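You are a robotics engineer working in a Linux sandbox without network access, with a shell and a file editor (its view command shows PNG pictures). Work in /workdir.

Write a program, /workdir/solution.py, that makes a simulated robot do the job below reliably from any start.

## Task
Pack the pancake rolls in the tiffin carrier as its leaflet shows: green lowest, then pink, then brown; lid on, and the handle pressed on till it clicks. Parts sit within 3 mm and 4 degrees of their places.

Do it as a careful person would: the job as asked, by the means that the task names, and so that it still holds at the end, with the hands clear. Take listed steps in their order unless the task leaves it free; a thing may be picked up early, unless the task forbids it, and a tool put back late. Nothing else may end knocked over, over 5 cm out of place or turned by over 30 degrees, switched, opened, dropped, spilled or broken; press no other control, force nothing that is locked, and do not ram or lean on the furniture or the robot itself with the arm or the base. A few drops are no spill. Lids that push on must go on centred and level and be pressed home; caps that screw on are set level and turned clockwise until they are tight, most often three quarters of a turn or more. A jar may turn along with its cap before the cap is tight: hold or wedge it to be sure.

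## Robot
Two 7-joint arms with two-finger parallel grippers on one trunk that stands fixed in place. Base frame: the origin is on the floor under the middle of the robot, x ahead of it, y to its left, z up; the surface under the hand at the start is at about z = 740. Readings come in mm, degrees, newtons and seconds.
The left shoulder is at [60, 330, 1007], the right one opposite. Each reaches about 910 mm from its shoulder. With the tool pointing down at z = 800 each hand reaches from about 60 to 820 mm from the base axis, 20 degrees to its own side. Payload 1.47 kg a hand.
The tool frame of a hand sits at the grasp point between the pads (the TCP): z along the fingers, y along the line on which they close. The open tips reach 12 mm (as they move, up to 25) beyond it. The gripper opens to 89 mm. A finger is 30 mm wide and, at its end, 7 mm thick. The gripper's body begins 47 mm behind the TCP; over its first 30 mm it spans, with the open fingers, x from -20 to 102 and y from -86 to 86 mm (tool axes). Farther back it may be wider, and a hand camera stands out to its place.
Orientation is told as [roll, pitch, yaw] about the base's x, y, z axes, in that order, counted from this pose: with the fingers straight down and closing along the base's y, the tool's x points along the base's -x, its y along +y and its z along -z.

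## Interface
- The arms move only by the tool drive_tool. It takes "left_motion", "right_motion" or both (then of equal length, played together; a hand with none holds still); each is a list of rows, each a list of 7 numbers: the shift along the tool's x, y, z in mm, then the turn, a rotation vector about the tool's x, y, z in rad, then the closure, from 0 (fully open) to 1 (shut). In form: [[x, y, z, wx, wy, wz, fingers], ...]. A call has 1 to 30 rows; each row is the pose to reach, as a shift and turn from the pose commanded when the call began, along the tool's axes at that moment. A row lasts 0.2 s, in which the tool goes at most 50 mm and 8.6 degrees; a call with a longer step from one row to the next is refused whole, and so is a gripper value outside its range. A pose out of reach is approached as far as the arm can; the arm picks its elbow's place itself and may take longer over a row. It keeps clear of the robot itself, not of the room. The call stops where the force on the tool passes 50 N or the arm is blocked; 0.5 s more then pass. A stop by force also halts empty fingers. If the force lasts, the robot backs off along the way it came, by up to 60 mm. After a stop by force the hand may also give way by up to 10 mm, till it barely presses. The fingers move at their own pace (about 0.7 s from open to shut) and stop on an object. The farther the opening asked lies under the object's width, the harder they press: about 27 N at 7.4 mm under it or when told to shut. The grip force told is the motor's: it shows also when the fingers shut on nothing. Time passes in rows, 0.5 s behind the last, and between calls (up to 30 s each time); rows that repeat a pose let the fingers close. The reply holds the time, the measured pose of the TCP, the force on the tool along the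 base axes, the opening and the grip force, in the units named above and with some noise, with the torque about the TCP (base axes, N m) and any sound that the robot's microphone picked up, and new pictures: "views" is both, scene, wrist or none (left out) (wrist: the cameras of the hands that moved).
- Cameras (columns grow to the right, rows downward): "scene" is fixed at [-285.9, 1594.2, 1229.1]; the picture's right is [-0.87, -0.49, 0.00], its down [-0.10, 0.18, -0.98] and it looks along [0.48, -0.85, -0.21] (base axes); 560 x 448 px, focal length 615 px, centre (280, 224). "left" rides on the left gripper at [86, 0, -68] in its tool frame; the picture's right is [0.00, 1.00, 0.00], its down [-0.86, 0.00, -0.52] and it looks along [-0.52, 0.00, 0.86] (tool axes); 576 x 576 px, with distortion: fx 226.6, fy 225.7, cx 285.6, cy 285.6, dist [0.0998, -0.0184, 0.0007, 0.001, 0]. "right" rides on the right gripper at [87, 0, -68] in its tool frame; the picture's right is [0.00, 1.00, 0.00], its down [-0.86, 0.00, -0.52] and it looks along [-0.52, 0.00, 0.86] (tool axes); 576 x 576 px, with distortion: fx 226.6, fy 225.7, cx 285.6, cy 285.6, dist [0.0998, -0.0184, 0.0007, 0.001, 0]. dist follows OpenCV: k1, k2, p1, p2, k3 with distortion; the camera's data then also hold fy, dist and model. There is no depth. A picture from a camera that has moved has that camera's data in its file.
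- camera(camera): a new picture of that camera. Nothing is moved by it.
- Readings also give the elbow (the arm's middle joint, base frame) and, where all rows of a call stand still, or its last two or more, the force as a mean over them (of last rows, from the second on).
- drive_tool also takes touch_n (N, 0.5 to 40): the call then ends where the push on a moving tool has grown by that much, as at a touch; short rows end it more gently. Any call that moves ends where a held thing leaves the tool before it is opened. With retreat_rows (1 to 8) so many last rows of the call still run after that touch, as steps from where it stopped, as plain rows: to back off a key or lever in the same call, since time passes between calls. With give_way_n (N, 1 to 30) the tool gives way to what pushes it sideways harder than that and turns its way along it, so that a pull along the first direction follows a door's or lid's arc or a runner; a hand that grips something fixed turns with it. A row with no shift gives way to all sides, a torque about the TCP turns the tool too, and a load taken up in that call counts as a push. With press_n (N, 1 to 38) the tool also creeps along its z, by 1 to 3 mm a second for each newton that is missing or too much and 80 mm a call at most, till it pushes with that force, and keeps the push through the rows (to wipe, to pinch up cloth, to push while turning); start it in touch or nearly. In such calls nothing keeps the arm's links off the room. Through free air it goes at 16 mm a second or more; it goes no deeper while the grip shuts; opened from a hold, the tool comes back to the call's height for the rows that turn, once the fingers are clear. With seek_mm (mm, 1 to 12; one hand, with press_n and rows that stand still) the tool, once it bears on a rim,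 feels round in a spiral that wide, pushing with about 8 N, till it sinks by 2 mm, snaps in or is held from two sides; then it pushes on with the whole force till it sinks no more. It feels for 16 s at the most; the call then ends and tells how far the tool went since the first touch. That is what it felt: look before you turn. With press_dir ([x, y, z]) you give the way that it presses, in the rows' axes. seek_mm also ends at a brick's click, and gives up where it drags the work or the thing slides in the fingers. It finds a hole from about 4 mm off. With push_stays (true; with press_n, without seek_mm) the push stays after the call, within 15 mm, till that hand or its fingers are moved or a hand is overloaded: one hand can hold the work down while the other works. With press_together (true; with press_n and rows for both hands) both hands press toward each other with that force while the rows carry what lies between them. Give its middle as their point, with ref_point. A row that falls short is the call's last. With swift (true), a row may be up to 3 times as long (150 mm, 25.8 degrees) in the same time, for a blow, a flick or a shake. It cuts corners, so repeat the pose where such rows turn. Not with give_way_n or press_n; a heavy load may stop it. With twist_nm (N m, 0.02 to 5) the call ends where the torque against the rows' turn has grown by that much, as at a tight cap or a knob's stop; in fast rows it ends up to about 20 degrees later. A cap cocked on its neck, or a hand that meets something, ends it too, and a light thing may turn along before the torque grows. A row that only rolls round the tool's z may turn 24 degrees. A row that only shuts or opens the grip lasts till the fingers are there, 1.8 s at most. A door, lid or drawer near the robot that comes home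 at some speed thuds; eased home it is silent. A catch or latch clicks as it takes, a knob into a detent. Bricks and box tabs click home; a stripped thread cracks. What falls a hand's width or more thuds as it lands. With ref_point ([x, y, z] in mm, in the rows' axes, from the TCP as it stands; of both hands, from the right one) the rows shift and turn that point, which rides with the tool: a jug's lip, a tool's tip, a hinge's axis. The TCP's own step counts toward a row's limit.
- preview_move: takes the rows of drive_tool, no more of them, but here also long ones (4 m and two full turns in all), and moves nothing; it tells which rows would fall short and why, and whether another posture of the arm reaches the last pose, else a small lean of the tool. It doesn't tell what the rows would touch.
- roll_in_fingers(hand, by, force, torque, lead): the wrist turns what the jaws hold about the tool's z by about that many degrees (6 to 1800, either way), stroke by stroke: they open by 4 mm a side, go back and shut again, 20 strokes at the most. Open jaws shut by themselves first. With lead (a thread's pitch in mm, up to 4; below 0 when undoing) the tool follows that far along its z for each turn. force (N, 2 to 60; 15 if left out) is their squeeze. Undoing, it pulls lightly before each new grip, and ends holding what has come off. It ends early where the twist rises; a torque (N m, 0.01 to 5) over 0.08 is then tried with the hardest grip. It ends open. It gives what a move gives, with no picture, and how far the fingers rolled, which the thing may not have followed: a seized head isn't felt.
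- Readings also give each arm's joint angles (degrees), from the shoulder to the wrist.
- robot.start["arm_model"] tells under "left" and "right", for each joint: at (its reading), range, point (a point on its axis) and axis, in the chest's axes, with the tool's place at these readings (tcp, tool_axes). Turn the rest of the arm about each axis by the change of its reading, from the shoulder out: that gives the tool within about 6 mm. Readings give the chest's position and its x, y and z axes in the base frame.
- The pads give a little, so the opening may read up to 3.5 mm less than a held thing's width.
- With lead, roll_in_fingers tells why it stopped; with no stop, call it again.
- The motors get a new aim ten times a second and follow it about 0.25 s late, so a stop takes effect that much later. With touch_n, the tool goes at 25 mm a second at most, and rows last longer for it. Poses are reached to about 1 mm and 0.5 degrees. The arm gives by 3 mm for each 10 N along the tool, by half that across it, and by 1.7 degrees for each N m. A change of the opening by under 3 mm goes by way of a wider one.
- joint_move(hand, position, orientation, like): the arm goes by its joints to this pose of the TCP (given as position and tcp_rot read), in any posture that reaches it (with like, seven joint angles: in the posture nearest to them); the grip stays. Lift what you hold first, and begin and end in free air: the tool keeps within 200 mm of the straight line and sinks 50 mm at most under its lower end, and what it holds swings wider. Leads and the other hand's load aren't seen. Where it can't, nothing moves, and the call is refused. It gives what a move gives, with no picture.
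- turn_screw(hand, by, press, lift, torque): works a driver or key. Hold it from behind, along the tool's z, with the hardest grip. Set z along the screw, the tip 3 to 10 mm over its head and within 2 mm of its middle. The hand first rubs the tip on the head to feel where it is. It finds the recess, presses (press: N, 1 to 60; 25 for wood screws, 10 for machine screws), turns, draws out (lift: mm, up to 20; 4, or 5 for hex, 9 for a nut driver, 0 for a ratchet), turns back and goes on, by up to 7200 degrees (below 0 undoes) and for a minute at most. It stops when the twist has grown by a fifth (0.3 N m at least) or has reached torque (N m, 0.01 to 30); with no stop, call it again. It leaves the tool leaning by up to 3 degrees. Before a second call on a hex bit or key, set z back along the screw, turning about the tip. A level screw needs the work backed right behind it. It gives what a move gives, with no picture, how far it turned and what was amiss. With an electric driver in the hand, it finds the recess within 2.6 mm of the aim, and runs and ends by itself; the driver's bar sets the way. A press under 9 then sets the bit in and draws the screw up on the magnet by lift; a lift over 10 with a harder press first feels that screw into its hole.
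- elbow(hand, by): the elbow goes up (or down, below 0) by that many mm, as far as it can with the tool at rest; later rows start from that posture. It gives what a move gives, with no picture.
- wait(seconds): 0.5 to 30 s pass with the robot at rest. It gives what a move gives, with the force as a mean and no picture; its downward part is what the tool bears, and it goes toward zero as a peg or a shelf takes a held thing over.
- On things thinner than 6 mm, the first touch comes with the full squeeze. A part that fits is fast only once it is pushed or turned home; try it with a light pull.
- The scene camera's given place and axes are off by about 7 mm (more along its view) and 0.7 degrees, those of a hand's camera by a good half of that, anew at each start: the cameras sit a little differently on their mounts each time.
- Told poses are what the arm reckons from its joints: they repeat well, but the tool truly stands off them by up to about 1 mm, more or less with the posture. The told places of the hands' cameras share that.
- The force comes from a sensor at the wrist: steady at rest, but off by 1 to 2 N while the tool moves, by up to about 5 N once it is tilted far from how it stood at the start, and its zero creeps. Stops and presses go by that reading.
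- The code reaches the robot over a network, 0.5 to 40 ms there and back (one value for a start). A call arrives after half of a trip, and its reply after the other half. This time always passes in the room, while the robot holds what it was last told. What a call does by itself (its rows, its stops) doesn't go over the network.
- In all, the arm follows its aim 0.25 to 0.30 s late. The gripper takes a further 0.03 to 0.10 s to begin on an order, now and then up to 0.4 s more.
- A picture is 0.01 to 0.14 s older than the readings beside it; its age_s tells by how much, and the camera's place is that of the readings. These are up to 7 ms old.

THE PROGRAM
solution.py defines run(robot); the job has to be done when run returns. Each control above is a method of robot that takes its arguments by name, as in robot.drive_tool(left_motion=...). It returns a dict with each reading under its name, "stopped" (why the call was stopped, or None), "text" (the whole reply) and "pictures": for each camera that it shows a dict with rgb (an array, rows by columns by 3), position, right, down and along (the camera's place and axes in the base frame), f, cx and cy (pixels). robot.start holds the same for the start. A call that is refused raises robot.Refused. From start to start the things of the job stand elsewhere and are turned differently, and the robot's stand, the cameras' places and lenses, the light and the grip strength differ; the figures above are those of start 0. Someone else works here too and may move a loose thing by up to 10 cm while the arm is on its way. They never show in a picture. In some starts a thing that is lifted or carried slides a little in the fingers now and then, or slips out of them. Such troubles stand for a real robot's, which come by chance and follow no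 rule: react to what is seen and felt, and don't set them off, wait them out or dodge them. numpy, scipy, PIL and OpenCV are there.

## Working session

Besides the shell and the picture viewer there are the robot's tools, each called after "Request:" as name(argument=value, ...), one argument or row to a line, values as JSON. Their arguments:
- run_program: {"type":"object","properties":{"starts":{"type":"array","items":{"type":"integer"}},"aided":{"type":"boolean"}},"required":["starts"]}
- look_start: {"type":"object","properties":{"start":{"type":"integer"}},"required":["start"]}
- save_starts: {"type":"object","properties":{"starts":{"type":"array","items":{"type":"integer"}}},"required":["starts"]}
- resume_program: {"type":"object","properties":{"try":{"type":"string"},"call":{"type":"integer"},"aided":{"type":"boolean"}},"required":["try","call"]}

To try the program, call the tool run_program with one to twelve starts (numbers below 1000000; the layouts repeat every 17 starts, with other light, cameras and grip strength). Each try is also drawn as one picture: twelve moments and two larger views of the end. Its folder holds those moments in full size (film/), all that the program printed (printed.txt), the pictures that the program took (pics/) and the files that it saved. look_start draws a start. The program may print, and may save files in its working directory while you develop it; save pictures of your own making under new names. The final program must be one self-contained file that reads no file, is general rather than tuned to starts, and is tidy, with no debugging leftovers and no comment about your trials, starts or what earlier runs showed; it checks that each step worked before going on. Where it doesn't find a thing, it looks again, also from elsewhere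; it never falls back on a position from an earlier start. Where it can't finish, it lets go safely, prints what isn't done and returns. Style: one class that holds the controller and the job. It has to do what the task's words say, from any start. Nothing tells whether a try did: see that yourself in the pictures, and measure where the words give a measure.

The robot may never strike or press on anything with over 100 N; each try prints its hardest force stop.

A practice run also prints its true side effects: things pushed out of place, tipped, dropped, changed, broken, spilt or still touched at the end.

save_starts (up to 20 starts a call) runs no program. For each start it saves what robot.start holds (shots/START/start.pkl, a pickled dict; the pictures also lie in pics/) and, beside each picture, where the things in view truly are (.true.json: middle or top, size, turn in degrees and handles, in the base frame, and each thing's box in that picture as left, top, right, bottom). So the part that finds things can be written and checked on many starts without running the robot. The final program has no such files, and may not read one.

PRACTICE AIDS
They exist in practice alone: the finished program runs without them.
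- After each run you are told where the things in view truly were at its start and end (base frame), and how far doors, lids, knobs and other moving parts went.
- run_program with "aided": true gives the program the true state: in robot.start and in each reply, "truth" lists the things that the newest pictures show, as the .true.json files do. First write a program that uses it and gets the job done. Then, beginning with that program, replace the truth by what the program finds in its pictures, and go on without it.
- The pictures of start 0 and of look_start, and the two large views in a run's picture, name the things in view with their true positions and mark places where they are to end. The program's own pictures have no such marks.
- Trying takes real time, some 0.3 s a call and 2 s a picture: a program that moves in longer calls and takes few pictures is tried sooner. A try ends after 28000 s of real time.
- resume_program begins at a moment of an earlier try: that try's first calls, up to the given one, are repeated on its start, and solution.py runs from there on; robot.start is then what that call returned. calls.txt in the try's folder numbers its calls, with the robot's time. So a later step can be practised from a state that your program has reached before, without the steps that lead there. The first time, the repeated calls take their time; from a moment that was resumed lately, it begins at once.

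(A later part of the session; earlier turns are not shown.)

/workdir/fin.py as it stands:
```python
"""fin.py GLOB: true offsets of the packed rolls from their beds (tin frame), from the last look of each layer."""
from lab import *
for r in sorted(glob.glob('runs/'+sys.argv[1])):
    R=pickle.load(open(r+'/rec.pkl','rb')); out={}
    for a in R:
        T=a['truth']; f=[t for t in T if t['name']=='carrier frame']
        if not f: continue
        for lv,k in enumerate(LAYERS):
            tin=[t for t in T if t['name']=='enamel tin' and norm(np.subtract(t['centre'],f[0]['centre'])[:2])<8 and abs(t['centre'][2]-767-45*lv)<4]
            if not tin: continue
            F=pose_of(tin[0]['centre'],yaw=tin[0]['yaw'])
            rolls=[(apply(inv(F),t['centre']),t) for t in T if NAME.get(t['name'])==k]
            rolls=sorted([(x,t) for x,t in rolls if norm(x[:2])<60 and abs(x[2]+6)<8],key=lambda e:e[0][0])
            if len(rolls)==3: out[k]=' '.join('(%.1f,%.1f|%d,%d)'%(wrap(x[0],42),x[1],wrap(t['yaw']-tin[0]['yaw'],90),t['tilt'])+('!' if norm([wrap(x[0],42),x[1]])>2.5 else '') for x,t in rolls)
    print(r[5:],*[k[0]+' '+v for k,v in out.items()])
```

Request:
run_program(
  starts=[51,54,59,63,65,67,60,66,55,57,50,36],
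  aided=true,
)

```text
start 51: the program ran to its end; ended at 1070 s after 616 calls; force stops 0; side effects: none; picture: runs/045_start51/film.png
truly, at the start (base frame, mm): carrier frame middle [485.0, 60.0, 830.0], turned -86.0 degrees; enamel tin middle [543.0, 280.0, 766.0], turned -135.0 degrees; green pancake roll middle [745.0, 44.0, 752.0], turned 74.0 degrees; green pancake roll middle [579.0, -120.0, 756.0], turned 148.0 degrees; green pancake roll middle [325.0, -117.0, 752.0], turned 90.0 degrees; enamel tin middle [543.0, 460.0, 766.0], turned -135.0 degrees; pink pancake roll middle [518.0, -206.0, 756.0], turned -161.0 degrees; pink pancake roll middle [424.0, -350.0, 752.0], turned -21.0 degrees; pink pancake roll middle [651.0, -218.0, 756.0], turned -77.0 degrees; enamel tin middle [717.0, 280.0, 766.0], turned -135.0 degrees; brown pancake roll middle [687.0, -423.0, 752.0], turned 39.0 degrees; brown pancake roll middle [619.0, 88.0, 752.0], turned -96.0 degrees; brown pancake roll middle [587.0, -305.0, 756.0], turned -20.0 degrees; enamel lid middle [717.0, 460.0, 762.0], turned -90.0 degrees; carrier handle middle [728.0, -220.0, 778.0], turned -90.0 degrees; red parts tray middle [630.0, 370.0, 746.0], turned -90.0 degrees
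truly, at the end (base frame, mm): carrier frame middle [486.0, 60.0, 830.0], turned -86.0 degrees; enamel tin middle [485.0, 60.0, 767.0], turned 93.0 degrees; enamel tin middle [487.0, 59.0, 812.0], turned 94.0 degrees; enamel tin middle [484.0, 60.0, 857.0], turned 94.0 degrees; enamel lid middle [485.0, 60.0, 891.0], turned -132.0 degrees; carrier handle middle [486.0, 60.0, 936.0], turned -85.0 degrees; red parts tray middle [630.0, 370.0, 746.0], turned -90.0 degrees; white parts tray middle [618.0, -220.0, 746.0], turned -90.0 degrees
The carrier is packed.

start 54: the program ran to its end; ended at 931 s after 516 calls; force stops 0; side effects: none; picture: runs/045_start54/film.png
truly, at the start (base frame, mm): carrier frame middle [614.0, 63.0, 830.0], turned -8.0 degrees; enamel tin middle [543.0, 280.0, 766.0], turned -135.0 degrees; green pancake roll middle [449.0, 105.0, 752.0], turned -123.0 degrees; green pancake roll middle [390.0, -179.0, 752.0], turned -52.0 degrees; green pancake roll middle [363.0, -354.0, 752.0], turned -145.0 degrees; enamel tin middle [543.0, 460.0, 766.0], turned -135.0 degrees; pink pancake roll middle [399.0, 11.0, 752.0], turned -156.0 degrees; pink pancake roll middle [706.0, -447.0, 752.0], turned 160.0 degrees; pink pancake roll middle [520.0, -130.0, 756.0], turned -121.0 degrees; enamel tin middle [717.0, 280.0, 766.0], turned -135.0 degrees; brown pancake roll middle [518.0, -220.0, 756.0], turned -1.0 degrees; brown pancake roll middle [622.0, -106.0, 756.0], turned -99.0 degrees; brown pancake roll middle [564.0, -313.0, 756.0], turned -87.0 degrees; enamel lid middle [717.0, 460.0, 762.0], turned -90.0 degrees; carrier handle middle [735.0, -227.0, 778.0], turned 77.0 degrees; white parts tray middle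 [618.0, -220.0, 746.0], turned -90.0 degrees
truly, at the end (base frame, mm): carrier frame middle [614.0, 63.0, 830.0], turned -8.0 degrees; enamel tin middle [614.0, 64.0, 767.0], turned 172.0 degrees; enamel tin middle [614.0, 64.0, 812.0], turned 172.0 degrees; enamel tin middle [614.0, 64.0, 857.0], turned 171.0 degrees; enamel lid middle [615.0, 64.0, 891.0], turned 129.0 degrees; carrier handle middle [614.0, 63.0, 936.0], turned -8.0 degrees; red parts tray middle [630.0, 370.0, 746.0], turned -90.0 degrees; white parts tray middle [618.0, -220.0, 746.0], turned -90.0 degrees
Once more: the green has left the hand.
Once more: the hand was stopped on its way.
Once more: the lid has left the hand.
The carrier is packed.

start 59: the program ran to its end; ended at 907 s after 487 calls; force stops 0; side effects: none; picture: runs/045_start59/film.png
truly, at the start (base frame, mm): carrier frame middle [609.0, 61.0, 830.0], turned -84.0 degrees; enamel tin middle [543.0, 280.0, 766.0], turned -135.0 degrees; green pancake roll middle [725.0, 33.0, 752.0], turned -105.0 degrees; green pancake roll middle [367.0, -233.0, 752.0], turned 36.0 degrees; green pancake roll middle [523.0, -238.0, 756.0], turned -25.0 degrees; enamel tin middle [543.0, 460.0, 766.0], turned -135.0 degrees; pink pancake roll middle [542.0, -111.0, 756.0], turned -179.0 degrees; pink pancake roll middle [630.0, -350.0, 756.0], turned -25.0 degrees; pink pancake roll middle [456.0, 10.0, 752.0], turned 72.0 degrees; enamel tin middle [717.0, 280.0, 766.0], turned -135.0 degrees; brown pancake roll middle [542.0, -415.0, 752.0], turned 128.0 degrees; brown pancake roll middle [640.0, -95.0, 756.0], turned 158.0 degrees; brown pancake roll middle [654.0, -245.0, 756.0], turned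 164.0 degrees; enamel lid middle [717.0, 460.0, 762.0], turned -90.0 degrees; carrier handle middle [728.0, -220.0, 778.0], turned -90.0 degrees; white parts tray middle [618.0, -220.0, 746.0], turned -90.0 degrees
truly, at the end (base frame, mm): carrier frame middle [609.0, 61.0, 830.0], turned -84.0 degrees; enamel tin middle [610.0, 62.0, 767.0], turned 96.0 degrees; enamel tin middle [610.0, 60.0, 812.0], turned 96.0 degrees; enamel tin middle [610.0, 61.0, 857.0], turned 96.0 degrees; enamel lid middle [609.0, 60.0, 891.0], turned -132.0 degrees; carrier handle middle [609.0, 61.0, 936.0], turned -84.0 degrees; red parts tray middle [630.0, 370.0, 746.0], turned -90.0 degrees; white parts tray middle [618.0, -220.0, 746.0], turned -90.0 degrees
Once more: the fingers met something beside the tin.
Once more: something has been moved at the tin.
The carrier is packed.

start 63: the program ran to its end; ended at 840 s after 446 calls; force stops 0; side effects: none; picture: runs/045_start63/film.png
truly, at the start (base frame, mm): carrier frame middle [608.0, 70.0, 830.0], turned -90.0 degrees; enamel tin middle [543.0, 280.0, 766.0], turned -135.0 degrees; green pancake roll middle [546.0, -123.0, 756.0], turned 14.0 degrees; green pancake roll middle [407.0, -110.0, 752.0], turned -19.0 degrees; green pancake roll middle [347.0, -352.0, 752.0], turned -111.0 degrees; enamel tin middle [543.0, 460.0, 766.0], turned -135.0 degrees; pink pancake roll middle [537.0, -224.0, 756.0], turned 109.0 degrees; pink pancake roll middle [476.0, -445.0, 752.0], turned 67.0 degrees; pink pancake roll middle [461.0, 81.0, 752.0], turned -118.0 degrees; enamel tin middle [717.0, 280.0, 766.0], turned -135.0 degrees; brown pancake roll middle [411.0, -197.0, 752.0],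 turned -78.0 degrees; brown pancake roll middle [621.0, -182.0, 756.0], turned 90.0 degrees; brown pancake roll middle [611.0, -333.0, 756.0], turned 44.0 degrees; enamel lid middle [717.0, 460.0, 762.0], turned -90.0 degrees; carrier handle middle [730.0, -212.0, 778.0], turned -90.0 degrees; white parts tray middle [620.0, -212.0, 746.0], turned -90.0 degrees
truly, at the end (base frame, mm): carrier frame middle [608.0, 70.0, 830.0], turned -90.0 degrees; enamel tin middle [608.0, 69.0, 767.0], turned 91.0 degrees; enamel tin middle [609.0, 71.0, 812.0], turned 90.0 degrees; enamel tin middle [609.0, 71.0, 857.0], turned 90.0 degrees; enamel lid middle [608.0, 72.0, 891.0], turned -136.0 degrees; carrier handle middle [608.0, 70.0, 936.0], turned -90.0 degrees; red parts tray middle [630.0, 370.0, 746.0], turned -90.0 degrees; white parts tray middle [620.0, -212.0, 746.0], turned -90.0 degrees; red checked napkin middle [555.0, 636.0, 763.0], its own corners [[554.0, 731.0, 741.0], [655.0, 673.0, 741.0], [584.0, 586.0, 744.0], [464.0, 652.0, 741.0]], 19% lying open
Once more: the hand was stopped on its way.
The carrier is packed.

start 65: the program ran to its end; ended at 901 s after 497 calls; force stops 0; side effects: none; picture: runs/045_start65/film.png
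truly, at the start (base frame, mm): carrier frame middle [596.0, 41.0, 830.0], turned -90.0 degrees; enamel tin middle [543.0, 280.0, 766.0], turned -135.0 degrees; green pancake roll middle [364.0, -66.0, 752.0], turned 170.0 degrees; green pancake roll middle [444.0, -256.0, 752.0], turned 93.0 degrees; green pancake roll middle [625.0, -191.0, 756.0], turned 1.0 degrees; enamel tin middle [543.0, 460.0, 766.0], turned -135.0 degrees; pink pancake roll middle [525.0, -206.0, 756.0], turned 40.0 degrees; pink pancake roll middle [517.0, -293.0, 756.0], turned -77.0 degrees; pink pancake roll middle [435.0, 55.0, 752.0], turned -55.0 degrees; enamel tin middle [717.0, 280.0, 766.0], turned -135.0 degrees; brown pancake roll middle [640.0, -125.0, 756.0], turned 47.0 degrees; brown pancake roll middle [742.0, 85.0, 752.0], turned 137.0 degrees; brown pancake roll middle [617.0, -347.0, 756.0], turned 23.0 degrees; enamel lid middle [717.0, 460.0, 762.0], turned -90.0 degrees; carrier handle middle [728.0, -220.0, 778.0], turned -90.0 degrees; white parts tray middle [618.0, -220.0, 746.0], turned -90.0 degrees
truly, at the end (base frame, mm): carrier frame middle [596.0, 41.0, 830.0], turned -90.0 degrees; enamel tin middle [597.0, 42.0, 767.0], turned 90.0 degrees; enamel tin middle [595.0, 39.0, 812.0], turned 88.0 degrees; enamel tin middle [596.0, 41.0, 857.0], turned 90.0 degrees; enamel lid middle [596.0, 41.0, 891.0], turned -176.0 degrees; carrier handle middle [596.0, 41.0, 936.0], turned -90.0 degrees; red parts tray middle [630.0, 370.0, 746.0], turned -90.0 degrees; white parts tray middle [618.0, -220.0, 746.0], turned -90.0 degrees
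Once more: something has been moved at the green.
Once more: the lid has left the hand.
The carrier is packed.

start 67: the program ran to its end; ended at 919 s after 495 calls; force stops 0; side effects: none; picture: runs/045_start67/film.png
truly, at the start (base frame, mm): carrier frame middle [744.0, 51.0, 830.0], turned 178.0 degrees; enamel tin middle [582.0, 270.0, 766.0], turned -129.0 degrees; green pancake roll middle [504.0, 90.0, 752.0], turned 104.0 degrees; green pancake roll middle [563.0, 5.0, 752.0], turned -23.0 degrees; green pancake roll middle [671.0, -155.0, 756.0], turned -174.0 degrees; enamel tin middle [564.0, 449.0, 766.0], turned -129.0 degrees; pink pancake roll middle [568.0, -163.0, 756.0], turned -2.0 degrees; pink pancake roll middle [570.0, -291.0, 756.0], turned 91.0 degrees; pink pancake roll middle [700.0, -244.0, 756.0], turned -159.0 degrees; enamel tin middle [755.0, 287.0, 766.0], turned -129.0 degrees; brown pancake roll middle [710.0, -321.0, 756.0], turned -59.0 degrees; brown pancake roll middle [467.0, -161.0, 752.0], turned 102.0 degrees; brown pancake roll middle [585.0, -441.0, 752.0], turned -148.0 degrees; enamel lid middle [737.0, 466.0, 762.0], turned -84.0 degrees; carrier handle middle [778.0, -220.0, 778.0], turned -90.0 degrees; white parts tray middle [668.0, -220.0, 746.0], turned -90.0 degrees
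truly, at the end (base frame, mm): carrier frame middle [744.0, 51.0, 830.0], turned 178.0 degrees; enamel tin middle [745.0, 52.0, 767.0], turned 178.0 degrees; enamel tin middle [741.0, 54.0, 812.0], turned 178.0 degrees; enamel tin middle [741.0, 54.0, 857.0], turned 178.0 degrees; enamel lid middle [741.0, 55.0, 891.0], turned -176.0 degrees; carrier handle middle [744.0, 51.0, 936.0], turned -2.0 degrees; red parts tray middle [659.0, 368.0, 746.0], turned -84.0 degrees
The carrier is packed.

start 60: the program ran to its end; ended at 1129 s after 627 calls; force stops 0; side effects: none; picture: runs/045_start60/film.png
truly, at the start (base frame, mm): carrier frame middle [680.0, 54.0, 830.0], turned -19.0 degrees; enamel tin middle [543.0, 280.0, 766.0], turned -135.0 degrees; green pancake roll middle [505.0, -298.0, 756.0], turned -97.0 degrees; green pancake roll middle [382.0, -154.0, 752.0], turned 89.0 degrees; green pancake roll middle [645.0, -207.0, 756.0], turned 154.0 degrees; enamel tin middle [543.0, 460.0, 766.0], turned -135.0 degrees; pink pancake roll middle [518.0, -163.0, 756.0], turned -2.0 degrees; pink pancake roll middle [351.0, -252.0, 752.0], turned -120.0 degrees; pink pancake roll middle [579.0, -467.0, 752.0], turned 44.0 degrees; enamel tin middle [717.0, 280.0, 766.0], turned -135.0 degrees; brown pancake roll middle [423.0, -68.0, 752.0], turned -17.0 degrees; brown pancake roll middle [578.0, -320.0, 756.0], turned 111.0 degrees; brown pancake roll middle [697.0, -311.0, 756.0], turned -156.0 degrees; enamel lid middle [717.0, 460.0, 762.0], turned -90.0 degrees; carrier handle middle [730.0, -171.0, 778.0], turned -93.0 degrees; white parts tray middle [618.0, -220.0, 746.0], turned -90.0 degrees
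truly, at the end (base frame, mm): carrier frame middle [680.0, 54.0, 830.0], turned -19.0 degrees; enamel tin middle [680.0, 54.0, 767.0], turned 161.0 degrees; enamel tin middle [680.0, 54.0, 812.0], turned 161.0 degrees; enamel tin middle [681.0, 54.0, 857.0], turned 161.0 degrees; enamel lid middle [682.0, 55.0, 891.0], turned -153.0 degrees; carrier handle middle [680.0, 54.0, 936.0], turned -19.0 degrees; red parts tray middle [630.0, 370.0, 746.0], turned -90.0 degrees; white parts tray middle [618.0, -220.0, 746.0], turned -90.0 degrees
Once more: the pink has left the hand.
Once more: the pink has left the hand.
Once more: the pink has left the hand.
The carrier is packed.

start 66: the program ran to its end; ended at 892 s after 490 calls; force stops 0; side effects: none; picture: runs/045_start66/film.png
truly, at the start (base frame, mm): carrier frame middle [655.0, 6.0, 830.0], turned -89.0 degrees; enamel tin middle [593.0, 230.0, 766.0], turned -135.0 degrees; green pancake roll middle [556.0, -315.0, 756.0], turned 63.0 degrees; green pancake roll middle [443.0, -112.0, 752.0], turned -141.0 degrees; green pancake roll middle [624.0, -226.0, 756.0], turned 180.0 degrees; enamel tin middle [593.0, 410.0, 766.0], turned -135.0 degrees; pink pancake roll middle [454.0, -446.0, 752.0], turned 158.0 degrees; pink pancake roll middle [651.0, -145.0, 756.0], turned -40.0 degrees; pink pancake roll middle [673.0, -398.0, 756.0], turned -148.0 degrees; enamel tin middle [767.0, 230.0, 766.0], turned -135.0 degrees; brown pancake roll middle [783.0, 28.0, 752.0], turned 33.0 degrees; brown pancake roll middle [532.0, -45.0, 752.0], turned -55.0 degrees; brown pancake roll middle [447.0, -218.0, 752.0], turned 101.0 degrees; enamel lid middle [767.0, 410.0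, 762.0], turned -90.0 degrees; carrier handle middle [755.0, -183.0, 776.0], turned -88.0 degrees; white parts tray middle [668.0, -270.0, 746.0], turned -90.0 degrees
truly, at the end (base frame, mm): carrier frame middle [655.0, 6.0, 830.0], turned -89.0 degrees; enamel tin middle [656.0, 6.0, 767.0], turned 90.0 degrees; enamel tin middle [656.0, 7.0, 812.0], turned 90.0 degrees; enamel tin middle [656.0, 7.0, 857.0], turned -89.0 degrees; enamel lid middle [656.0, 8.0, 891.0], turned -87.0 degrees; carrier handle middle [655.0, 6.0, 936.0], turned -90.0 degrees
The carrier is packed.

start 55: the program ran to its end; ended at 1038 s after 552 calls; force stops 0; side effects: none; picture: runs/045_start55/film.png
truly, at the start (base frame, mm): carrier frame middle [655.0, 120.0, 830.0], turned -90.0 degrees; enamel tin middle [593.0, 331.0, 766.0], turned -135.0 degrees; green pancake roll middle [493.0, 91.0, 752.0], turned -89.0 degrees; green pancake roll middle [582.0, -213.0, 756.0], turned 63.0 degrees; green pancake roll middle [598.0, -91.0, 756.0], turned -40.0 degrees; enamel tin middle [593.0, 511.0, 766.0], turned -135.0 degrees; pink pancake roll middle [517.0, -404.0, 752.0], turned -176.0 degrees; pink pancake roll middle [568.0, -284.0, 756.0], turned 0.0 degrees; pink pancake roll middle [674.0, -234.0, 756.0], turned -42.0 degrees; enamel tin middle [767.0, 331.0, 766.0], turned -135.0 degrees; brown pancake roll middle [497.0, -102.0, 752.0], turned -94.0 degrees; brown pancake roll middle [769.0, 113.0, 752.0], turned 80.0 degrees; brown pancake roll middle [474.0, -246.0, 752.0], turned -13.0 degrees; enamel lid middle [767.0, 511.0, 762.0], turned -90.0 degrees; carrier handle middle [778.0, -170.0, 778.0], turned -90.0 degrees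; white parts tray middle [668.0, -170.0, 746.0], turned -90.0 degrees
truly, at the end (base frame, mm): carrier frame middle [654.0, 119.0, 830.0], turned -92.0 degrees; enamel tin middle [654.0, 120.0, 767.0], turned 89.0 degrees; enamel tin middle [655.0, 119.0, 812.0], turned 88.0 degrees; enamel tin middle [654.0, 119.0, 857.0], turned -91.0 degrees; enamel lid middle [655.0, 119.0, 891.0], turned -136.0 degrees; carrier handle middle [654.0, 119.0, 936.0], turned -92.0 degrees
Once more: the tin did not go down the posts.
Once more: the tin did not go down the posts.
Once more: the tin did not go down the posts.
Once more: something has been moved at the tin.
The carrier is packed.

start 57: the program ran to its end; ended at 901 s after 497 calls; force stops 0; side effects: none; picture: runs/045_start57/film.png
truly, at the start (base frame, mm): carrier frame middle [448.0, 41.0, 830.0], turned -3.0 degrees; enamel tin middle [564.0, 279.0, 766.0], turned -134.0 degrees; green pancake roll middle [604.0, -259.0, 756.0], turned 121.0 degrees; green pancake roll middle [517.0, -195.0, 756.0], turned -147.0 degrees; green pancake roll middle [653.0, -182.0, 756.0], turned -3.0 degrees; enamel tin middle [560.0, 459.0, 766.0], turned -134.0 degrees; pink pancake roll middle [626.0, -105.0, 756.0], turned -62.0 degrees; pink pancake roll middle [655.0, -474.0, 752.0], turned -75.0 degrees; pink pancake roll middle [697.0, 80.0, 752.0], turned -120.0 degrees; enamel tin middle [738.0, 283.0, 766.0], turned -134.0 degrees; brown pancake roll middle [423.0, -141.0, 752.0], turned 171.0 degrees; brown pancake roll middle [621.0, 102.0, 752.0], turned -107.0 degrees; brown pancake roll middle [511.0, -279.0, 756.0], turned 69.0 degrees; enamel lid middle [734.0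, 463.0, 762.0], turned -89.0 degrees; carrier handle middle [326.0, -260.0, 774.0], turned 43.0 degrees; white parts tray middle [618.0, -220.0, 746.0], turned -90.0 degrees
truly, at the end (base frame, mm): carrier frame middle [448.0, 42.0, 830.0], turned -3.0 degrees; enamel tin middle [448.0, 41.0, 767.0], turned 177.0 degrees; enamel tin middle [448.0, 42.0, 812.0], turned 177.0 degrees; enamel tin middle [448.0, 41.0, 857.0], turned 177.0 degrees; enamel lid middle [449.0, 42.0, 891.0], turned -179.0 degrees; carrier handle middle [448.0, 42.0, 936.0], turned 177.0 degrees; red parts tray middle [649.0, 371.0, 746.0], turned -89.0 degrees; white parts tray middle [618.0, -220.0, 746.0], turned -90.0 degrees
Once more: something has been moved at the brown.
The carrier is packed.

start 50: the program ran to its end; ended at 1263 s after 673 calls; force stops 0; side effects: none; picture: runs/045_start50/film.png
truly, at the start (base frame, mm): carrier frame middle [744.0, 51.0, 830.0], turned 179.0 degrees; enamel tin middle [581.0, 270.0, 766.0], turned -129.0 degrees; green pancake roll middle [504.0, 90.0, 752.0], turned 104.0 degrees; green pancake roll middle [563.0, 5.0, 752.0], turned -23.0 degrees; green pancake roll middle [671.0, -155.0, 756.0], turned -174.0 degrees; enamel tin middle [564.0, 449.0, 766.0], turned -129.0 degrees; pink pancake roll middle [568.0, -163.0, 756.0], turned -2.0 degrees; pink pancake roll middle [570.0, -291.0, 756.0], turned 91.0 degrees; pink pancake roll middle [700.0, -244.0, 756.0], turned -159.0 degrees; enamel tin middle [755.0, 287.0, 766.0], turned -129.0 degrees; brown pancake roll middle [710.0, -321.0, 756.0], turned -59.0 degrees; brown pancake roll middle [467.0, -161.0, 752.0], turned 102.0 degrees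; brown pancake roll middle [585.0, -441.0, 752.0], turned -148.0 degrees; enamel lid middle [737.0, 466.0, 762.0], turned -84.0 degrees; carrier handle middle [778.0, -220.0, 778.0], turned -90.0 degrees; white parts tray middle [668.0, -220.0, 746.0], turned -90.0 degrees
truly, at the end (base frame, mm): carrier frame middle [734.0, 51.0, 830.0], turned 178.0 degrees; enamel tin middle [732.0, 52.0, 767.0], turned 177.0 degrees; enamel tin middle [732.0, 52.0, 812.0], turned 177.0 degrees; enamel tin middle [732.0, 52.0, 857.0], turned -2.0 degrees; enamel lid middle [731.0, 52.0, 891.0], turned -84.0 degrees; carrier handle middle [734.0, 51.0, 936.0], turned -2.0 degrees; red parts tray middle [659.0, 368.0, 746.0], turned -84.0 degrees
Once more: the hand was stopped on its way.
Once more: the green has left the hand.
Once more: the green has left the hand.
Once more: the hand was stopped on its way.
Once more: the tin has left the hand.
The carrier is packed.

start 36: the program ran to its end; ended at 849 s after 464 calls; force stops 0; side effects: none; picture: runs/045_start36/film.png
truly, at the start (base frame, mm): carrier frame middle [587.0, 65.0, 830.0], turned 87.0 degrees; enamel tin middle [543.0, 280.0, 766.0], turned -135.0 degrees; green pancake roll middle [729.0, 53.0, 752.0], turned -135.0 degrees; green pancake roll middle [444.0, -393.0, 752.0], turned 90.0 degrees; green pancake roll middle [624.0, -235.0, 756.0], turned -86.0 degrees; enamel tin middle [543.0, 460.0, 766.0], turned -135.0 degrees; pink pancake roll middle [542.0, -181.0, 756.0], turned 126.0 degrees; pink pancake roll middle [396.0, -7.0, 752.0], turned 15.0 degrees; pink pancake roll middle [600.0, -458.0, 752.0], turned -84.0 degrees; enamel tin middle [717.0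, 280.0, 766.0], turned -135.0 degrees; brown pancake roll middle [375.0, -230.0, 752.0], turned -177.0 degrees; brown pancake roll middle [444.0, 76.0, 752.0], turned 18.0 degrees; brown pancake roll middle [557.0, -273.0, 756.0], turned 52.0 degrees; enamel lid middle [717.0, 460.0, 762.0], turned -90.0 degrees; carrier handle middle [728.0, -220.0, 778.0], turned -90.0 degrees; white parts tray middle [618.0, -220.0, 746.0], turned -90.0 degrees
truly, at the end (base frame, mm): carrier frame middle [587.0, 65.0, 830.0], turned 87.0 degrees; enamel tin middle [587.0, 66.0, 767.0], turned 87.0 degrees; enamel tin middle [587.0, 67.0, 812.0], turned 87.0 degrees; enamel tin middle [587.0, 64.0, 857.0], turned 87.0 degrees; enamel lid middle [587.0, 64.0, 891.0], turned -43.0 degrees; carrier handle middle [587.0, 65.0, 936.0], turned -93.0 degrees; red parts tray middle [630.0, 370.0, 746.0], turned -90.0 degrees; white parts tray middle [618.0, -220.0, 746.0], turned -90.0 degrees
The carrier is packed.
```

```bash
cd /workdir; python fin.py '045*'; grep -n "thread_tin" runs/045_start67/log.txt; awk '/^> thread_tin/{c++} c==2{print; if(++k>34) exit}' runs/045_start67/log.txt | sed -E 's/ J \[[^]]*\]//; s/ +/ /g' | cut -c1-190
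```

```text
045_start36 g (-0.0,-0.2|1,0) (0.0,0.0|0,0) (-1.0,0.1|-1,0) p (1.0,-0.1|1,0) (-0.1,1.0|0,0) (0.1,-0.8|-1,0) b (-1.1,0.7|0,0) (0.9,1.1|-1,0) (0.1,-0.8|0,0)
045_start50 g (1.9,0.9|-1,0) (2.0,0.1|0,80) (0.0,0.2|1,0) p (0.9,0.9|1,0) (0.0,0.0|0,0) (0.1,-0.8|0,0) b (-1.1,1.5|-1,0) (2.0,0.1|0,0) (-1.0,-0.6|0,0)
045_start51 g (-1.0,0.3|-1,0) (0.0,0.0|0,0) (-1.0,-0.1|-2,0) p (-0.0,0.9|1,0) (0.9,-1.1|0,0) (-0.8,1.1|0,0) b (-0.0,0.9|1,0) (-0.9,1.1|0,0) (-0.9,0.1|0,0)
045_start54 g (0.6,0.2|0,0) (-0.3,2.0|-1,0) (1.3,1.0|0,0) p (-0.4,0.1|-2,0) (0.0,0.0|0,0) (-0.7,0.8|-1,0) b (-0.6,0.3|1,0) (0.0,0.0|0,0) (-0.6,0.5|0,0)
045_start55 g (-0.0,1.3|0,0) (1.0,0.0|-1,0) (-0.0,0.7|-1,0) p (-0.0,0.5|2,0) (0.0,-1.0|0,0) (0.0,0.5|0,0) b (1.0,1.3|0,0) (-0.0,1.0|0,0) (-1.0,0.7|0,0)
045_start57 g (0.9,0.9|0,0) (0.0,0.0|0,0) (0.1,-0.8|-2,0) p (1.0,-0.1|1,0) (1.1,-0.9|0,0) (0.0,0.2|-1,0) b (-0.0,-0.2|0,0) (-1.1,0.9|0,0) (0.1,-0.8|-1,0)
045_start59 g (-0.1,1.4|1,0) (-2.0,0.2|-1,0) (-2.9,-1.1|-1,0)! p (-0.3,-0.6|1,0) (0.0,0.0|0,0) (1.2,-0.5|0,0) b (-1.2,0.5|-1,0) (-1.2,-1.9|-1,0) (-1.8,-0.2|-1,0)
045_start60 g (-0.1,-0.7|1,0) (-0.6,-1.3|0,0) (-1.5,-0.9|0,0) p (0.2,1.5|0,0) (-1.2,-2.5|0,81)! (-1.8,0.1|0,0) b (0.9,-0.4|0,0) (0.3,-0.9|0,0) (0.1,0.7|1,0)
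045_start63 g (1.0,1.7|1,0) (0.0,1.0|0,0) (0.0,2.3|0,0) p (-0.0,0.0|1,0) (1.0,0.0|0,0) (0.0,1.0|-1,0) b (-0.0,2.0|0,0) (1.0,1.0|0,0) (1.0,1.0|0,0)
045_start65 g (-1.0,1.0|0,0) (-1.0,0.0|0,0) (-1.0,1.0|0,0) p (-1.0,-0.5|1,0) (0.0,0.0|0,0) (0.0,0.5|-1,0) b (-1.0,0.0|0,0) (-1.0,-1.0|0,0) (-2.0,0.0|-1,1)
045_start66 g (1.0,-1.0|1,0) (1.0,-1.0|0,0) (1.0,1.0|0,0) p (2.0,-1.0|1,0) (1.0,-1.0|1,0) (0.0,0.0|0,0) b (1.0,-0.3|-1,0) (0.0,2.0|0,1) (-1.0,0.3|1,0)
045_start67 g (-0.0,0.5|-1,0) (2.0,1.1|0,0) (0.0,0.5|1,0) p (-2.1,1.5|1,0)! (-3.0,0.9|-1,0)! (-0.0,1.5|0,0) b (-0.0,-0.5|2,0) (-1.0,-0.0|0,1) (-2.0,0.4|1,0)
164:> thread_tin 
397:> thread_tin 
622:> thread_tin 
> thread_tin 
 #205 LOOK frame [744.0, 51.0] 179 gr(-41.0,-0.7,761|-1,0) gr(3.0,0.1,761|-1,0) gr(43.0,-1.2,761|0,0) ti(1.0,-1.0,767|-1,0)
> check_load 
 fit tin [205] sup 0.73 [563.4 449. 795.6] 50.2 moved 2.0 1.4 err [ 0. -0.7 1.1] yaw 0.2 tilt 1.3/1
> locate_carrier 
 #206 t386 drive l 19 [620. 23.3 981.1] [ -1.2 19.1 178.5] F [-0.1 0.5 -1. ] w 6.0 27.8 
 #207 LOOK frame [744.0, 51.0] 179 gr(-41.0,-0.7,761|-1,0) gr(3.0,0.1,761|-1,0) gr(43.0,-1.2,761|0,0) ti(1.0,-1.0,767|-1,0)
 fit tin [207] sup 0.72 [742.5 51.4 745.9] -2.1 moved 0.4 0.1 err [-0.5 -0.6 1.4] yaw -0.1 tilt 0.0/0
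 fit tin [207] sup 0.72 [742.5 51.4 745.9] -2.1 moved 0.4 0.1 err [-0.5 -0.6 1.4] yaw -0.1 tilt 0.0/0
 fit frame [207] sup 0.62 [742.4 50.1 741.3] -1.6 moved 0.0 0.1 err [-1.6 -0.9 1.3] yaw -0.6 tilt 0.0/0
 #208 t390 drive l 6 [739.9 118.5 979.7] [ -1.4 18.8 178.5] F [-0.3 0.6 -1.6] w 6.0 27.3 
 #209 LOOK frame [744.0, 51.0] 179 gr(-41.0,-0.7,761|-1,0) gr(3.0,0.1,761|-1,0) gr(43.0,-1.2,761|0,0) ti(1.0,-1.0,767|-1,0) ti(1.0,1.0,957|-1,1)
> check_load 
 fit tin [209] sup 0.72 [742.7 49.8 935.2] -1.9 moved 0.7 0.1 err [-0.3 -0.2 0.7] yaw 0.1 tilt 0.1/1
 fit tin [209, 207] sup 0.70 [742.6 51.5 745.8] -2.1 moved 0.1 0.0 err [-0.4 -0.5 1.3] yaw -0.1 tilt 0.0/0
 fit tin [209, 207] sup 0.70 [742.6 51.5 745.8] -2.1 moved 0.1 0.0 err [-0.4 -0.5 1.3] yaw -0.1 tilt 0.0/0
 fit frame [209, 207] sup 0.76 [742.7 50.1 741.2] -1.6 moved 0.2 0.0 err [-1.3 -0.9 1.2] yaw -0.6 tilt 0.0/0
 #210 t392 drive l 2 [739.1 118.2 980.6] [ -1. 18.7 179.1] F [-0.1 0.3 -1.1] w 6.0 27.1 
 #211 t395 drive l 10 {'touch_n': 4} [740. 118.5 939.8] [ -1.2 18.6 179. ] F [ 0.1 0.2 -1. ] w 6.0 27.8 
 #212 t399 drive l 20 {'touch_n': 3} [739. 118.9 912. ] [ -1.4 18.7 178.5] F [ 0. 0.5 -0.8] w 6.0 27.4 
 #213 t403 drive l 15 {'touch_n': 4} [740. 119.4 843.1] [ -1.2 18.9 179. ] F [-0.2 0.4 -1.1] w 6.0 27.7 
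 #214 t405 drive l 9 {'touch_n': 3} [740.2 119.1 834.6] [ -1. 18.7 179.1] F [0.4 0.3 1.3] w 6.0 27.9 
> let_go 
 #215 t407 drive l 5 [739.8 119. 833.4] [ -1.3 18.8 178.9] F [0.3 0.4 0.2] w 16.1 0.1 
 #216 t409 drive l 6 [727.4 118.2 870.9] [ -1.3 18.8 178.9] F [0. 0.5 0.2] w 16.1 0.1 
> add_part tin 
> locate_carrier 
 #217 t410 drive l 7 [682.8 52.7 968.4] [ -1.3 18.9 178.9] F [0.5 0.5 0.3] w 16.1 0.0 
 #218 LOOK frame [744.0, 51.0] 179 gr(-41.0,-0.7,761|-1,0) gr(3.0,0.1,761|-1,0) gr(43.0,-1.2,761|0,0) ti(1.0,-1.0,767|-1,0) ti(0.0,0.0,812|0,0)
 fit tin [218] sup 0.85 [743.7 50.4 790.6] -1.2 moved 1.2 0.4 err [-0.3 -0.6 1.1] yaw -0.2 tilt 0.0/0
 fit frame [218] sup 0.68 [742.7 50.1 741.2] -1.6 moved 0.0 0.0 err [-1.3 -0.9 1.2] yaw -0.6 tilt 0.0/0
 misfit tin 0.34 [ 1.1 -1. 44.7]
> complete pink 
> add_rolls pink 
> locate_carrier 
```

```bash
cd /workdir && grep -n "LOOK\|^> ease\|^> lay_roll\|^> thread\|^> set_lid\|^> press" runs/045_start67/log.txt | sed -E 's/gr\([^)]*\) ?//g' | awk -F'#' '{split($2,a," "); if (a[1]>=218 || s) {s=1; print}}' | cut -c1-170 | awk '{k=$0; sub(/.*LOOK/,"",k); if (k!=p) print; p=k}' | head -50
```

```text
425:   #218 LOOK frame [744.0, 51.0] 179 ti(1.0,-1.0,767|-1,0) ti(0.0,0.0,812|0,0)
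446:> lay_roll -1 
447:   #228 LOOK frame [744.0, 51.0] 179 ti(1.0,-1.0,767|-1,0) ti(0.0,0.0,812|0,0)
462:   #237 LOOK frame [744.0, 51.0] 179 ti(1.0,-1.0,767|-1,0) ti(0.0,0.0,812|0,0) pi(31.0,-0.5,856|-1,1)
475:   #242 LOOK frame [744.0, 51.0] 179 ti(1.0,-1.0,767|-1,0) pi(41.0,-1.3,806|1,0) ti(2.0,-1.0,812|0,0)
480:> ease_roll pink -1 
483:   #245 LOOK frame [744.0, 51.0] 179 ti(1.0,-1.0,767|-1,0) pi(41.0,-1.3,806|1,0) ti(2.0,-1.0,812|0,0)
500:   #260 LOOK frame [744.0, 51.0] 178 ti(1.0,-1.0,767|0,0) pi(44.1,-2.5,812|0,4) ti(3.1,-2.9,816|1,4)
519:> lay_roll 1 
520:   #273 LOOK frame [744.0, 51.0] 178 ti(1.0,-1.0,767|0,0) pi(44.1,-2.5,812|0,4) ti(3.1,-2.9,816|1,4)
536:   #282 LOOK frame [744.0, 51.0] 178 ti(1.0,-1.0,767|0,0) pi(44.1,-2.5,812|0,4) ti(3.1,-2.9,816|1,4) pi(-26.9,-3.9,859|1,2)
550:   #287 LOOK frame [744.0, 51.0] 178 ti(1.0,-1.0,767|0,0) pi(-41.0,-1.4,807|1,4) pi(44.1,-2.5,812|0,4) ti(3.1,-2.9,815|1,4)
566:> lay_roll 0 
567:   #295 LOOK frame [744.0, 51.0] 178 ti(1.0,-1.0,767|0,0) pi(-41.0,-1.4,807|1,4) pi(44.1,-2.5,812|0,4) ti(3.1,-2.9,815|1,4)
579:   #300 LOOK frame [744.0, 51.0] 178 ti(1.0,-1.0,767|0,0) pi(-41.0,-1.4,807|1,4) pi(44.1,-2.5,812|0,4) ti(3.1,-2.9,815|1,4) pi(2.1,-2.9,860|1,1)
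593:   #305 LOOK frame [744.0, 51.0] 178 ti(1.0,-1.0,767|0,0) pi(-41.0,-1.4,807|1,3) pi(1.1,-3.0,809|-1,3) pi(46.1,-1.4,811|0,3) ti(3.1,-2.9,815|0,3)
622:> thread_tin 
623:   #318 LOOK frame [744.0, 51.0] 178 ti(1.0,-1.0,767|0,0) pi(-41.0,-1.4,807|1,3) pi(1.1,-3.0,809|-1,3) pi(46.1,-1.4,811|0,3) ti(3.1,-2.9,815|0,3)
634:   #322 LOOK frame [744.0, 51.0] 178 ti(1.0,-1.0,767|0,0) pi(-41.0,-1.4,807|1,3) pi(1.1,-3.0,809|-1,3) pi(46.1,-1.4,811|0,3) ti(3.1,-2.9,815|0,3) ti(3.0,-0.9,960|0,0)
654:   #334 LOOK frame [744.0, 51.0] 178 ti(0.0,-1.0,767|0,0) pi(-41.0,-1.4,806|1,1) pi(1.1,-2.0,807|-1,1) pi(45.1,-1.4,808|0,1) ti(3.1,-2.9,813|0,1) ti(3.1,-2.9,858|1,1)
677:> lay_roll -1 
678:   #347 LOOK frame [744.0, 51.0] 178 ti(0.0,-1.0,767|0,0) pi(-41.0,-1.4,806|1,1) pi(1.1,-2.0,807|-1,1) pi(45.1,-1.4,808|0,1) ti(3.1,-2.9,813|0,1) ti(3.1,-2.9,858|1,1)
703:   #358 LOOK frame [744.0, 51.0] 178 ti(-1.0,-1.0,767|0,0) pi(-41.0,-1.4,806|1,1) pi(45.1,-1.4,807|0,1) pi(1.1,-2.0,807|-1,0) ti(3.1,-2.9,813|0,1) br(43.1,-2.5,852|1,
728:> lay_roll 1 
729:   #377 LOOK frame [744.0, 51.0] 178 ti(-1.0,-1.0,767|0,0) pi(-41.0,-1.4,806|1,1) pi(45.1,-1.4,807|0,1) pi(1.1,-2.0,807|-1,0) ti(3.1,-2.9,813|0,1) br(43.1,-2.5,852|1,
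754:   #388 LOOK frame [744.0, 51.0] 178 ti(-1.0,-1.0,767|0,0) pi(-41.0,-1.4,806|1,0) pi(1.1,-2.0,806|-1,0) pi(45.1,-1.4,807|0,0) ti(3.1,-2.9,813|0,0) br(-38.9,-3.4,851|2
784:> lay_roll 0 
785:   #410 LOOK frame [744.0, 51.0] 178 ti(-1.0,-1.0,767|0,0) pi(-41.0,-1.4,806|1,0) pi(1.1,-2.0,806|-1,0) pi(45.1,-1.4,807|0,0) ti(3.1,-2.9,813|0,0) br(-38.9,-3.4,851|2
814:   #425 LOOK frame [744.0, 51.0] 178 ti(-1.0,-1.0,767|0,0) pi(45.1,-1.4,806|0,0) pi(-41.0,-1.4,806|1,0) pi(0.1,-2.0,806|-1,0) ti(3.1,-2.9,812|0,0) br(2.1,-2.9,851|0,1
841:> set_lid 
842:   #436 LOOK frame [744.0, 51.0] 178 ti(-1.0,-1.0,767|0,0) pi(45.1,-1.4,806|0,0) pi(-41.0,-1.4,806|1,0) pi(0.1,-2.0,806|-1,0) ti(3.1,-2.9,812|0,0) br(2.1,-2.9,851|0,1
903:> press_handle 
904:   #471 LOOK frame [744.0, 51.0] 178 ti(-1.0,-1.0,767|0,0) pi(45.1,-1.4,806|0,0) pi(-41.0,-1.4,806|1,0) pi(0.1,-2.0,806|-1,0) ti(3.1,-2.9,812|0,0) br(2.1,-2.9,851|0,1
```

```bash
cd /workdir && sed -n 462,506p runs/045_start67/log.txt | sed -E 's/ J \[[^]]*\]//; s/ +/ /g; s/gr\([^)]*\) ?//g' | cut -c1-170
```

```text
 #237 LOOK frame [744.0, 51.0] 179 ti(1.0,-1.0,767|-1,0) ti(0.0,0.0,812|0,0) pi(31.0,-0.5,856|-1,1)
> check_load 
 fit pink [237] sup 0.66 [713.4 51.3 857.2] 88.7 moved 1.0 0.0 err [ 0.4 -0.7 1.2] yaw 0.7 tilt 0.0/1
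 fit pink [237] sup 0.67 [713.4 51.1 857. ] 88.7 moved 1.0 0.0 err [ 0.4 -0.9 1. ] yaw 0.7 tilt 0.0/1
 fit tin [237, 234] sup 0.77 [743.4 51. 791. ] -1.2 moved 0.3 0.1 err [-0.6 -0. 1.5] yaw -0.2 tilt 0.1/0
 fit frame [237, 234] sup 0.62 [742.5 50.8 741.7] -1.7 moved 0.1 0.3 err [-1.4 -0.2 1.7] yaw -0.7 tilt 0.0/0
 #238 t453 drive l 13 {'touch_n': 2} [706.1 58.8 833.9] [ 8.8 36.7 94.5] F [0.3 0.2 0.1] w 24.7 1.6 
> let_go 
 #239 t454 drive l 5 [705.9 59.2 833.9] [ 8.8 36.7 94.5] F [0.2 0.5 0.4] w 29.6 0.2 
 #240 t456 drive l 5 [709.7 83.5 865.4] [ 8.8 36.7 94.5] F [0.5 0.3 0.5] w 29.6 0.1 
> add_rolls pink 
> locate_carrier 
 #241 t458 drive l 9 [726.2 105.2 968.2] [ -0.1 20.2 107.8] F [0.1 0.4 0.5] w 29.6 0.0 
 #242 LOOK frame [744.0, 51.0] 179 ti(1.0,-1.0,767|-1,0) pi(41.0,-1.3,806|1,0) ti(2.0,-1.0,812|0,0)
 fit tin [242] sup 0.79 [741.8 51.1 790.9] -1.1 moved 1.7 0.1 err [-0.2 -0.9 1.4] yaw -0.1 tilt 0.0/0
 fit frame [242] sup 0.77 [740.9 50.9 741.5] -1.4 moved 0.1 0.2 err [-3.1 -0.2 1.5] yaw -0.4 tilt 0.0/0
 fit pink [242] sup 0.88 [702.8 52.8 807.2] 89.2 moved 1.7 0.3 err [-0.2 -0.2 1.2] yaw -0.8 tilt 0.0/0
 misfit pink 1.07 [-39. 1. 16.3]
> ease_roll pink -1 
 #243 t461 drive l 5 [714. 91.3 962.6] [ 7.5 24.5 92.1] F [0.5 0.3 0.2] w 21.6 0.1 
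 #244 t464 drive l 4 {'touch_n': 3} [714.3 90.2 897.9] [ 7.9 24.9 92.8] F [0.2 0.4 0.3] w 21.6 0.1 
 #245 LOOK frame [744.0, 51.0] 179 ti(1.0,-1.0,767|-1,0) pi(41.0,-1.3,806|1,0) ti(2.0,-1.0,812|0,0)
 #246 t469 drive l 21 {'touch_n': 2.5} [707.8 65.1 844.6] [ 7.9 24.9 92.3] F [ 0.3 -0.1 0.7] w 21.6 0.1 
 #247 t470 drive l 3 [707.9 65.1 844.8] [ 7.9 24.9 92.3] F [0.2 0.2 0.8] w 21.6 0.1 
 #248 t471 drive l 3 [707.9 65.1 844.8] [ 7.9 24.9 92.3] F [0.2 0. 0.7] w 21.6 0.0 
 #249 t472 drive l 3 [707.8 65. 842.7] [ 7.9 24.9 92.3] F [0.5 0.5 0.7] w 21.6 0.3 
 #250 t473 drive l 3 [707.8 65. 842.8] [ 7.9 24.9 92.3] F [0.3 0.6 0.6] w 21.6 0.0 
 #251 t474 drive l 3 [707.8 65. 842.8] [ 7.9 24.9 92.3] F [0.3 0.5 0.7] w 21.6 0.0 
 #252 t476 drive l 3 [707.5 65.6 841.6] [ 7.9 24.9 92.3] F [0.4 0.1 1.7] w 21.6 0.2 
 #253 t477 drive l 3 [707.6 65.7 841.1] [ 7.9 24.9 92.3] F [ 0.4 -0.1 2.1] w 21.6 0.5 
 #254 t478 drive l 3 [708.2 65. 840.7] [ 8. 24.8 92.3] F [0. 0.7 1.9] w 21.6 1.0 
 #255 t479 drive l 3 [707.6 64.7 840.3] [ 7.9 24.9 92.3] F [0.4 0.9 3.2] w 22.1 0.4 
 #256 t481 drive l 7 [704.7 63.7 840.1] [ 7.9 24.9 92.3] F [1. 0.4 3.1] w 22.1 0.5 
 #257 t482 drive l 5 [705. 63.6 839.4] [ 7.4 24.6 92.1] F [ 2.3 -0.3 0.4] w 28.3 0.0 
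 #258 t485 drive l 9 [714.3 91.4 898. ] [ 7.8 24.9 92.3] F [-0.2 0.4 0.4] w 28.9 0.1 
> add_rolls pink 
> locate_carrier 
 #259 t487 drive l 7 [724.4 105.9 968.5] [ 0.1 20.2 107.9] F [0.4 0.3 0.1] w 28.9 0.2 
 #260 LOOK frame [744.0, 51.0] 178 ti(1.0,-1.0,767|0,0) pi(44.1,-2.5,812|0,4) ti(3.1,-2.9,816|1,4)
 fit tin [260] sup 0.73 [740.5 53.2 793. ] -1.6 moved 3.3 0.5 err [-0.5 -0.8 -0.5] yaw -0.6 tilt 0.1/4
 fit frame [260] sup 0.10 [739.7 53. 743.6] -2.0 moved 0.0 0.1 err [-4.3 2. 3.6] yaw 0.0 tilt 0.0/0
 fit pink [260] sup 0.83 [698. 53.5 807.2] 89.8 moved 4.8 0.7 err [-2. -1.5 -4.8] yaw 1.8 tilt 0.0/4
 misfit pink 0.36 [-42.5 -1. 14.2]
> pick_up pink right [ 577. -287.9 778.2 -89.5 18. 25. ]
 #261 t492 drive l 11 [ 423.3 305.9 1029.7] [ 0. 4.3 164.1] F [0.3 0. 0.3] w 28.9 0.0 
```

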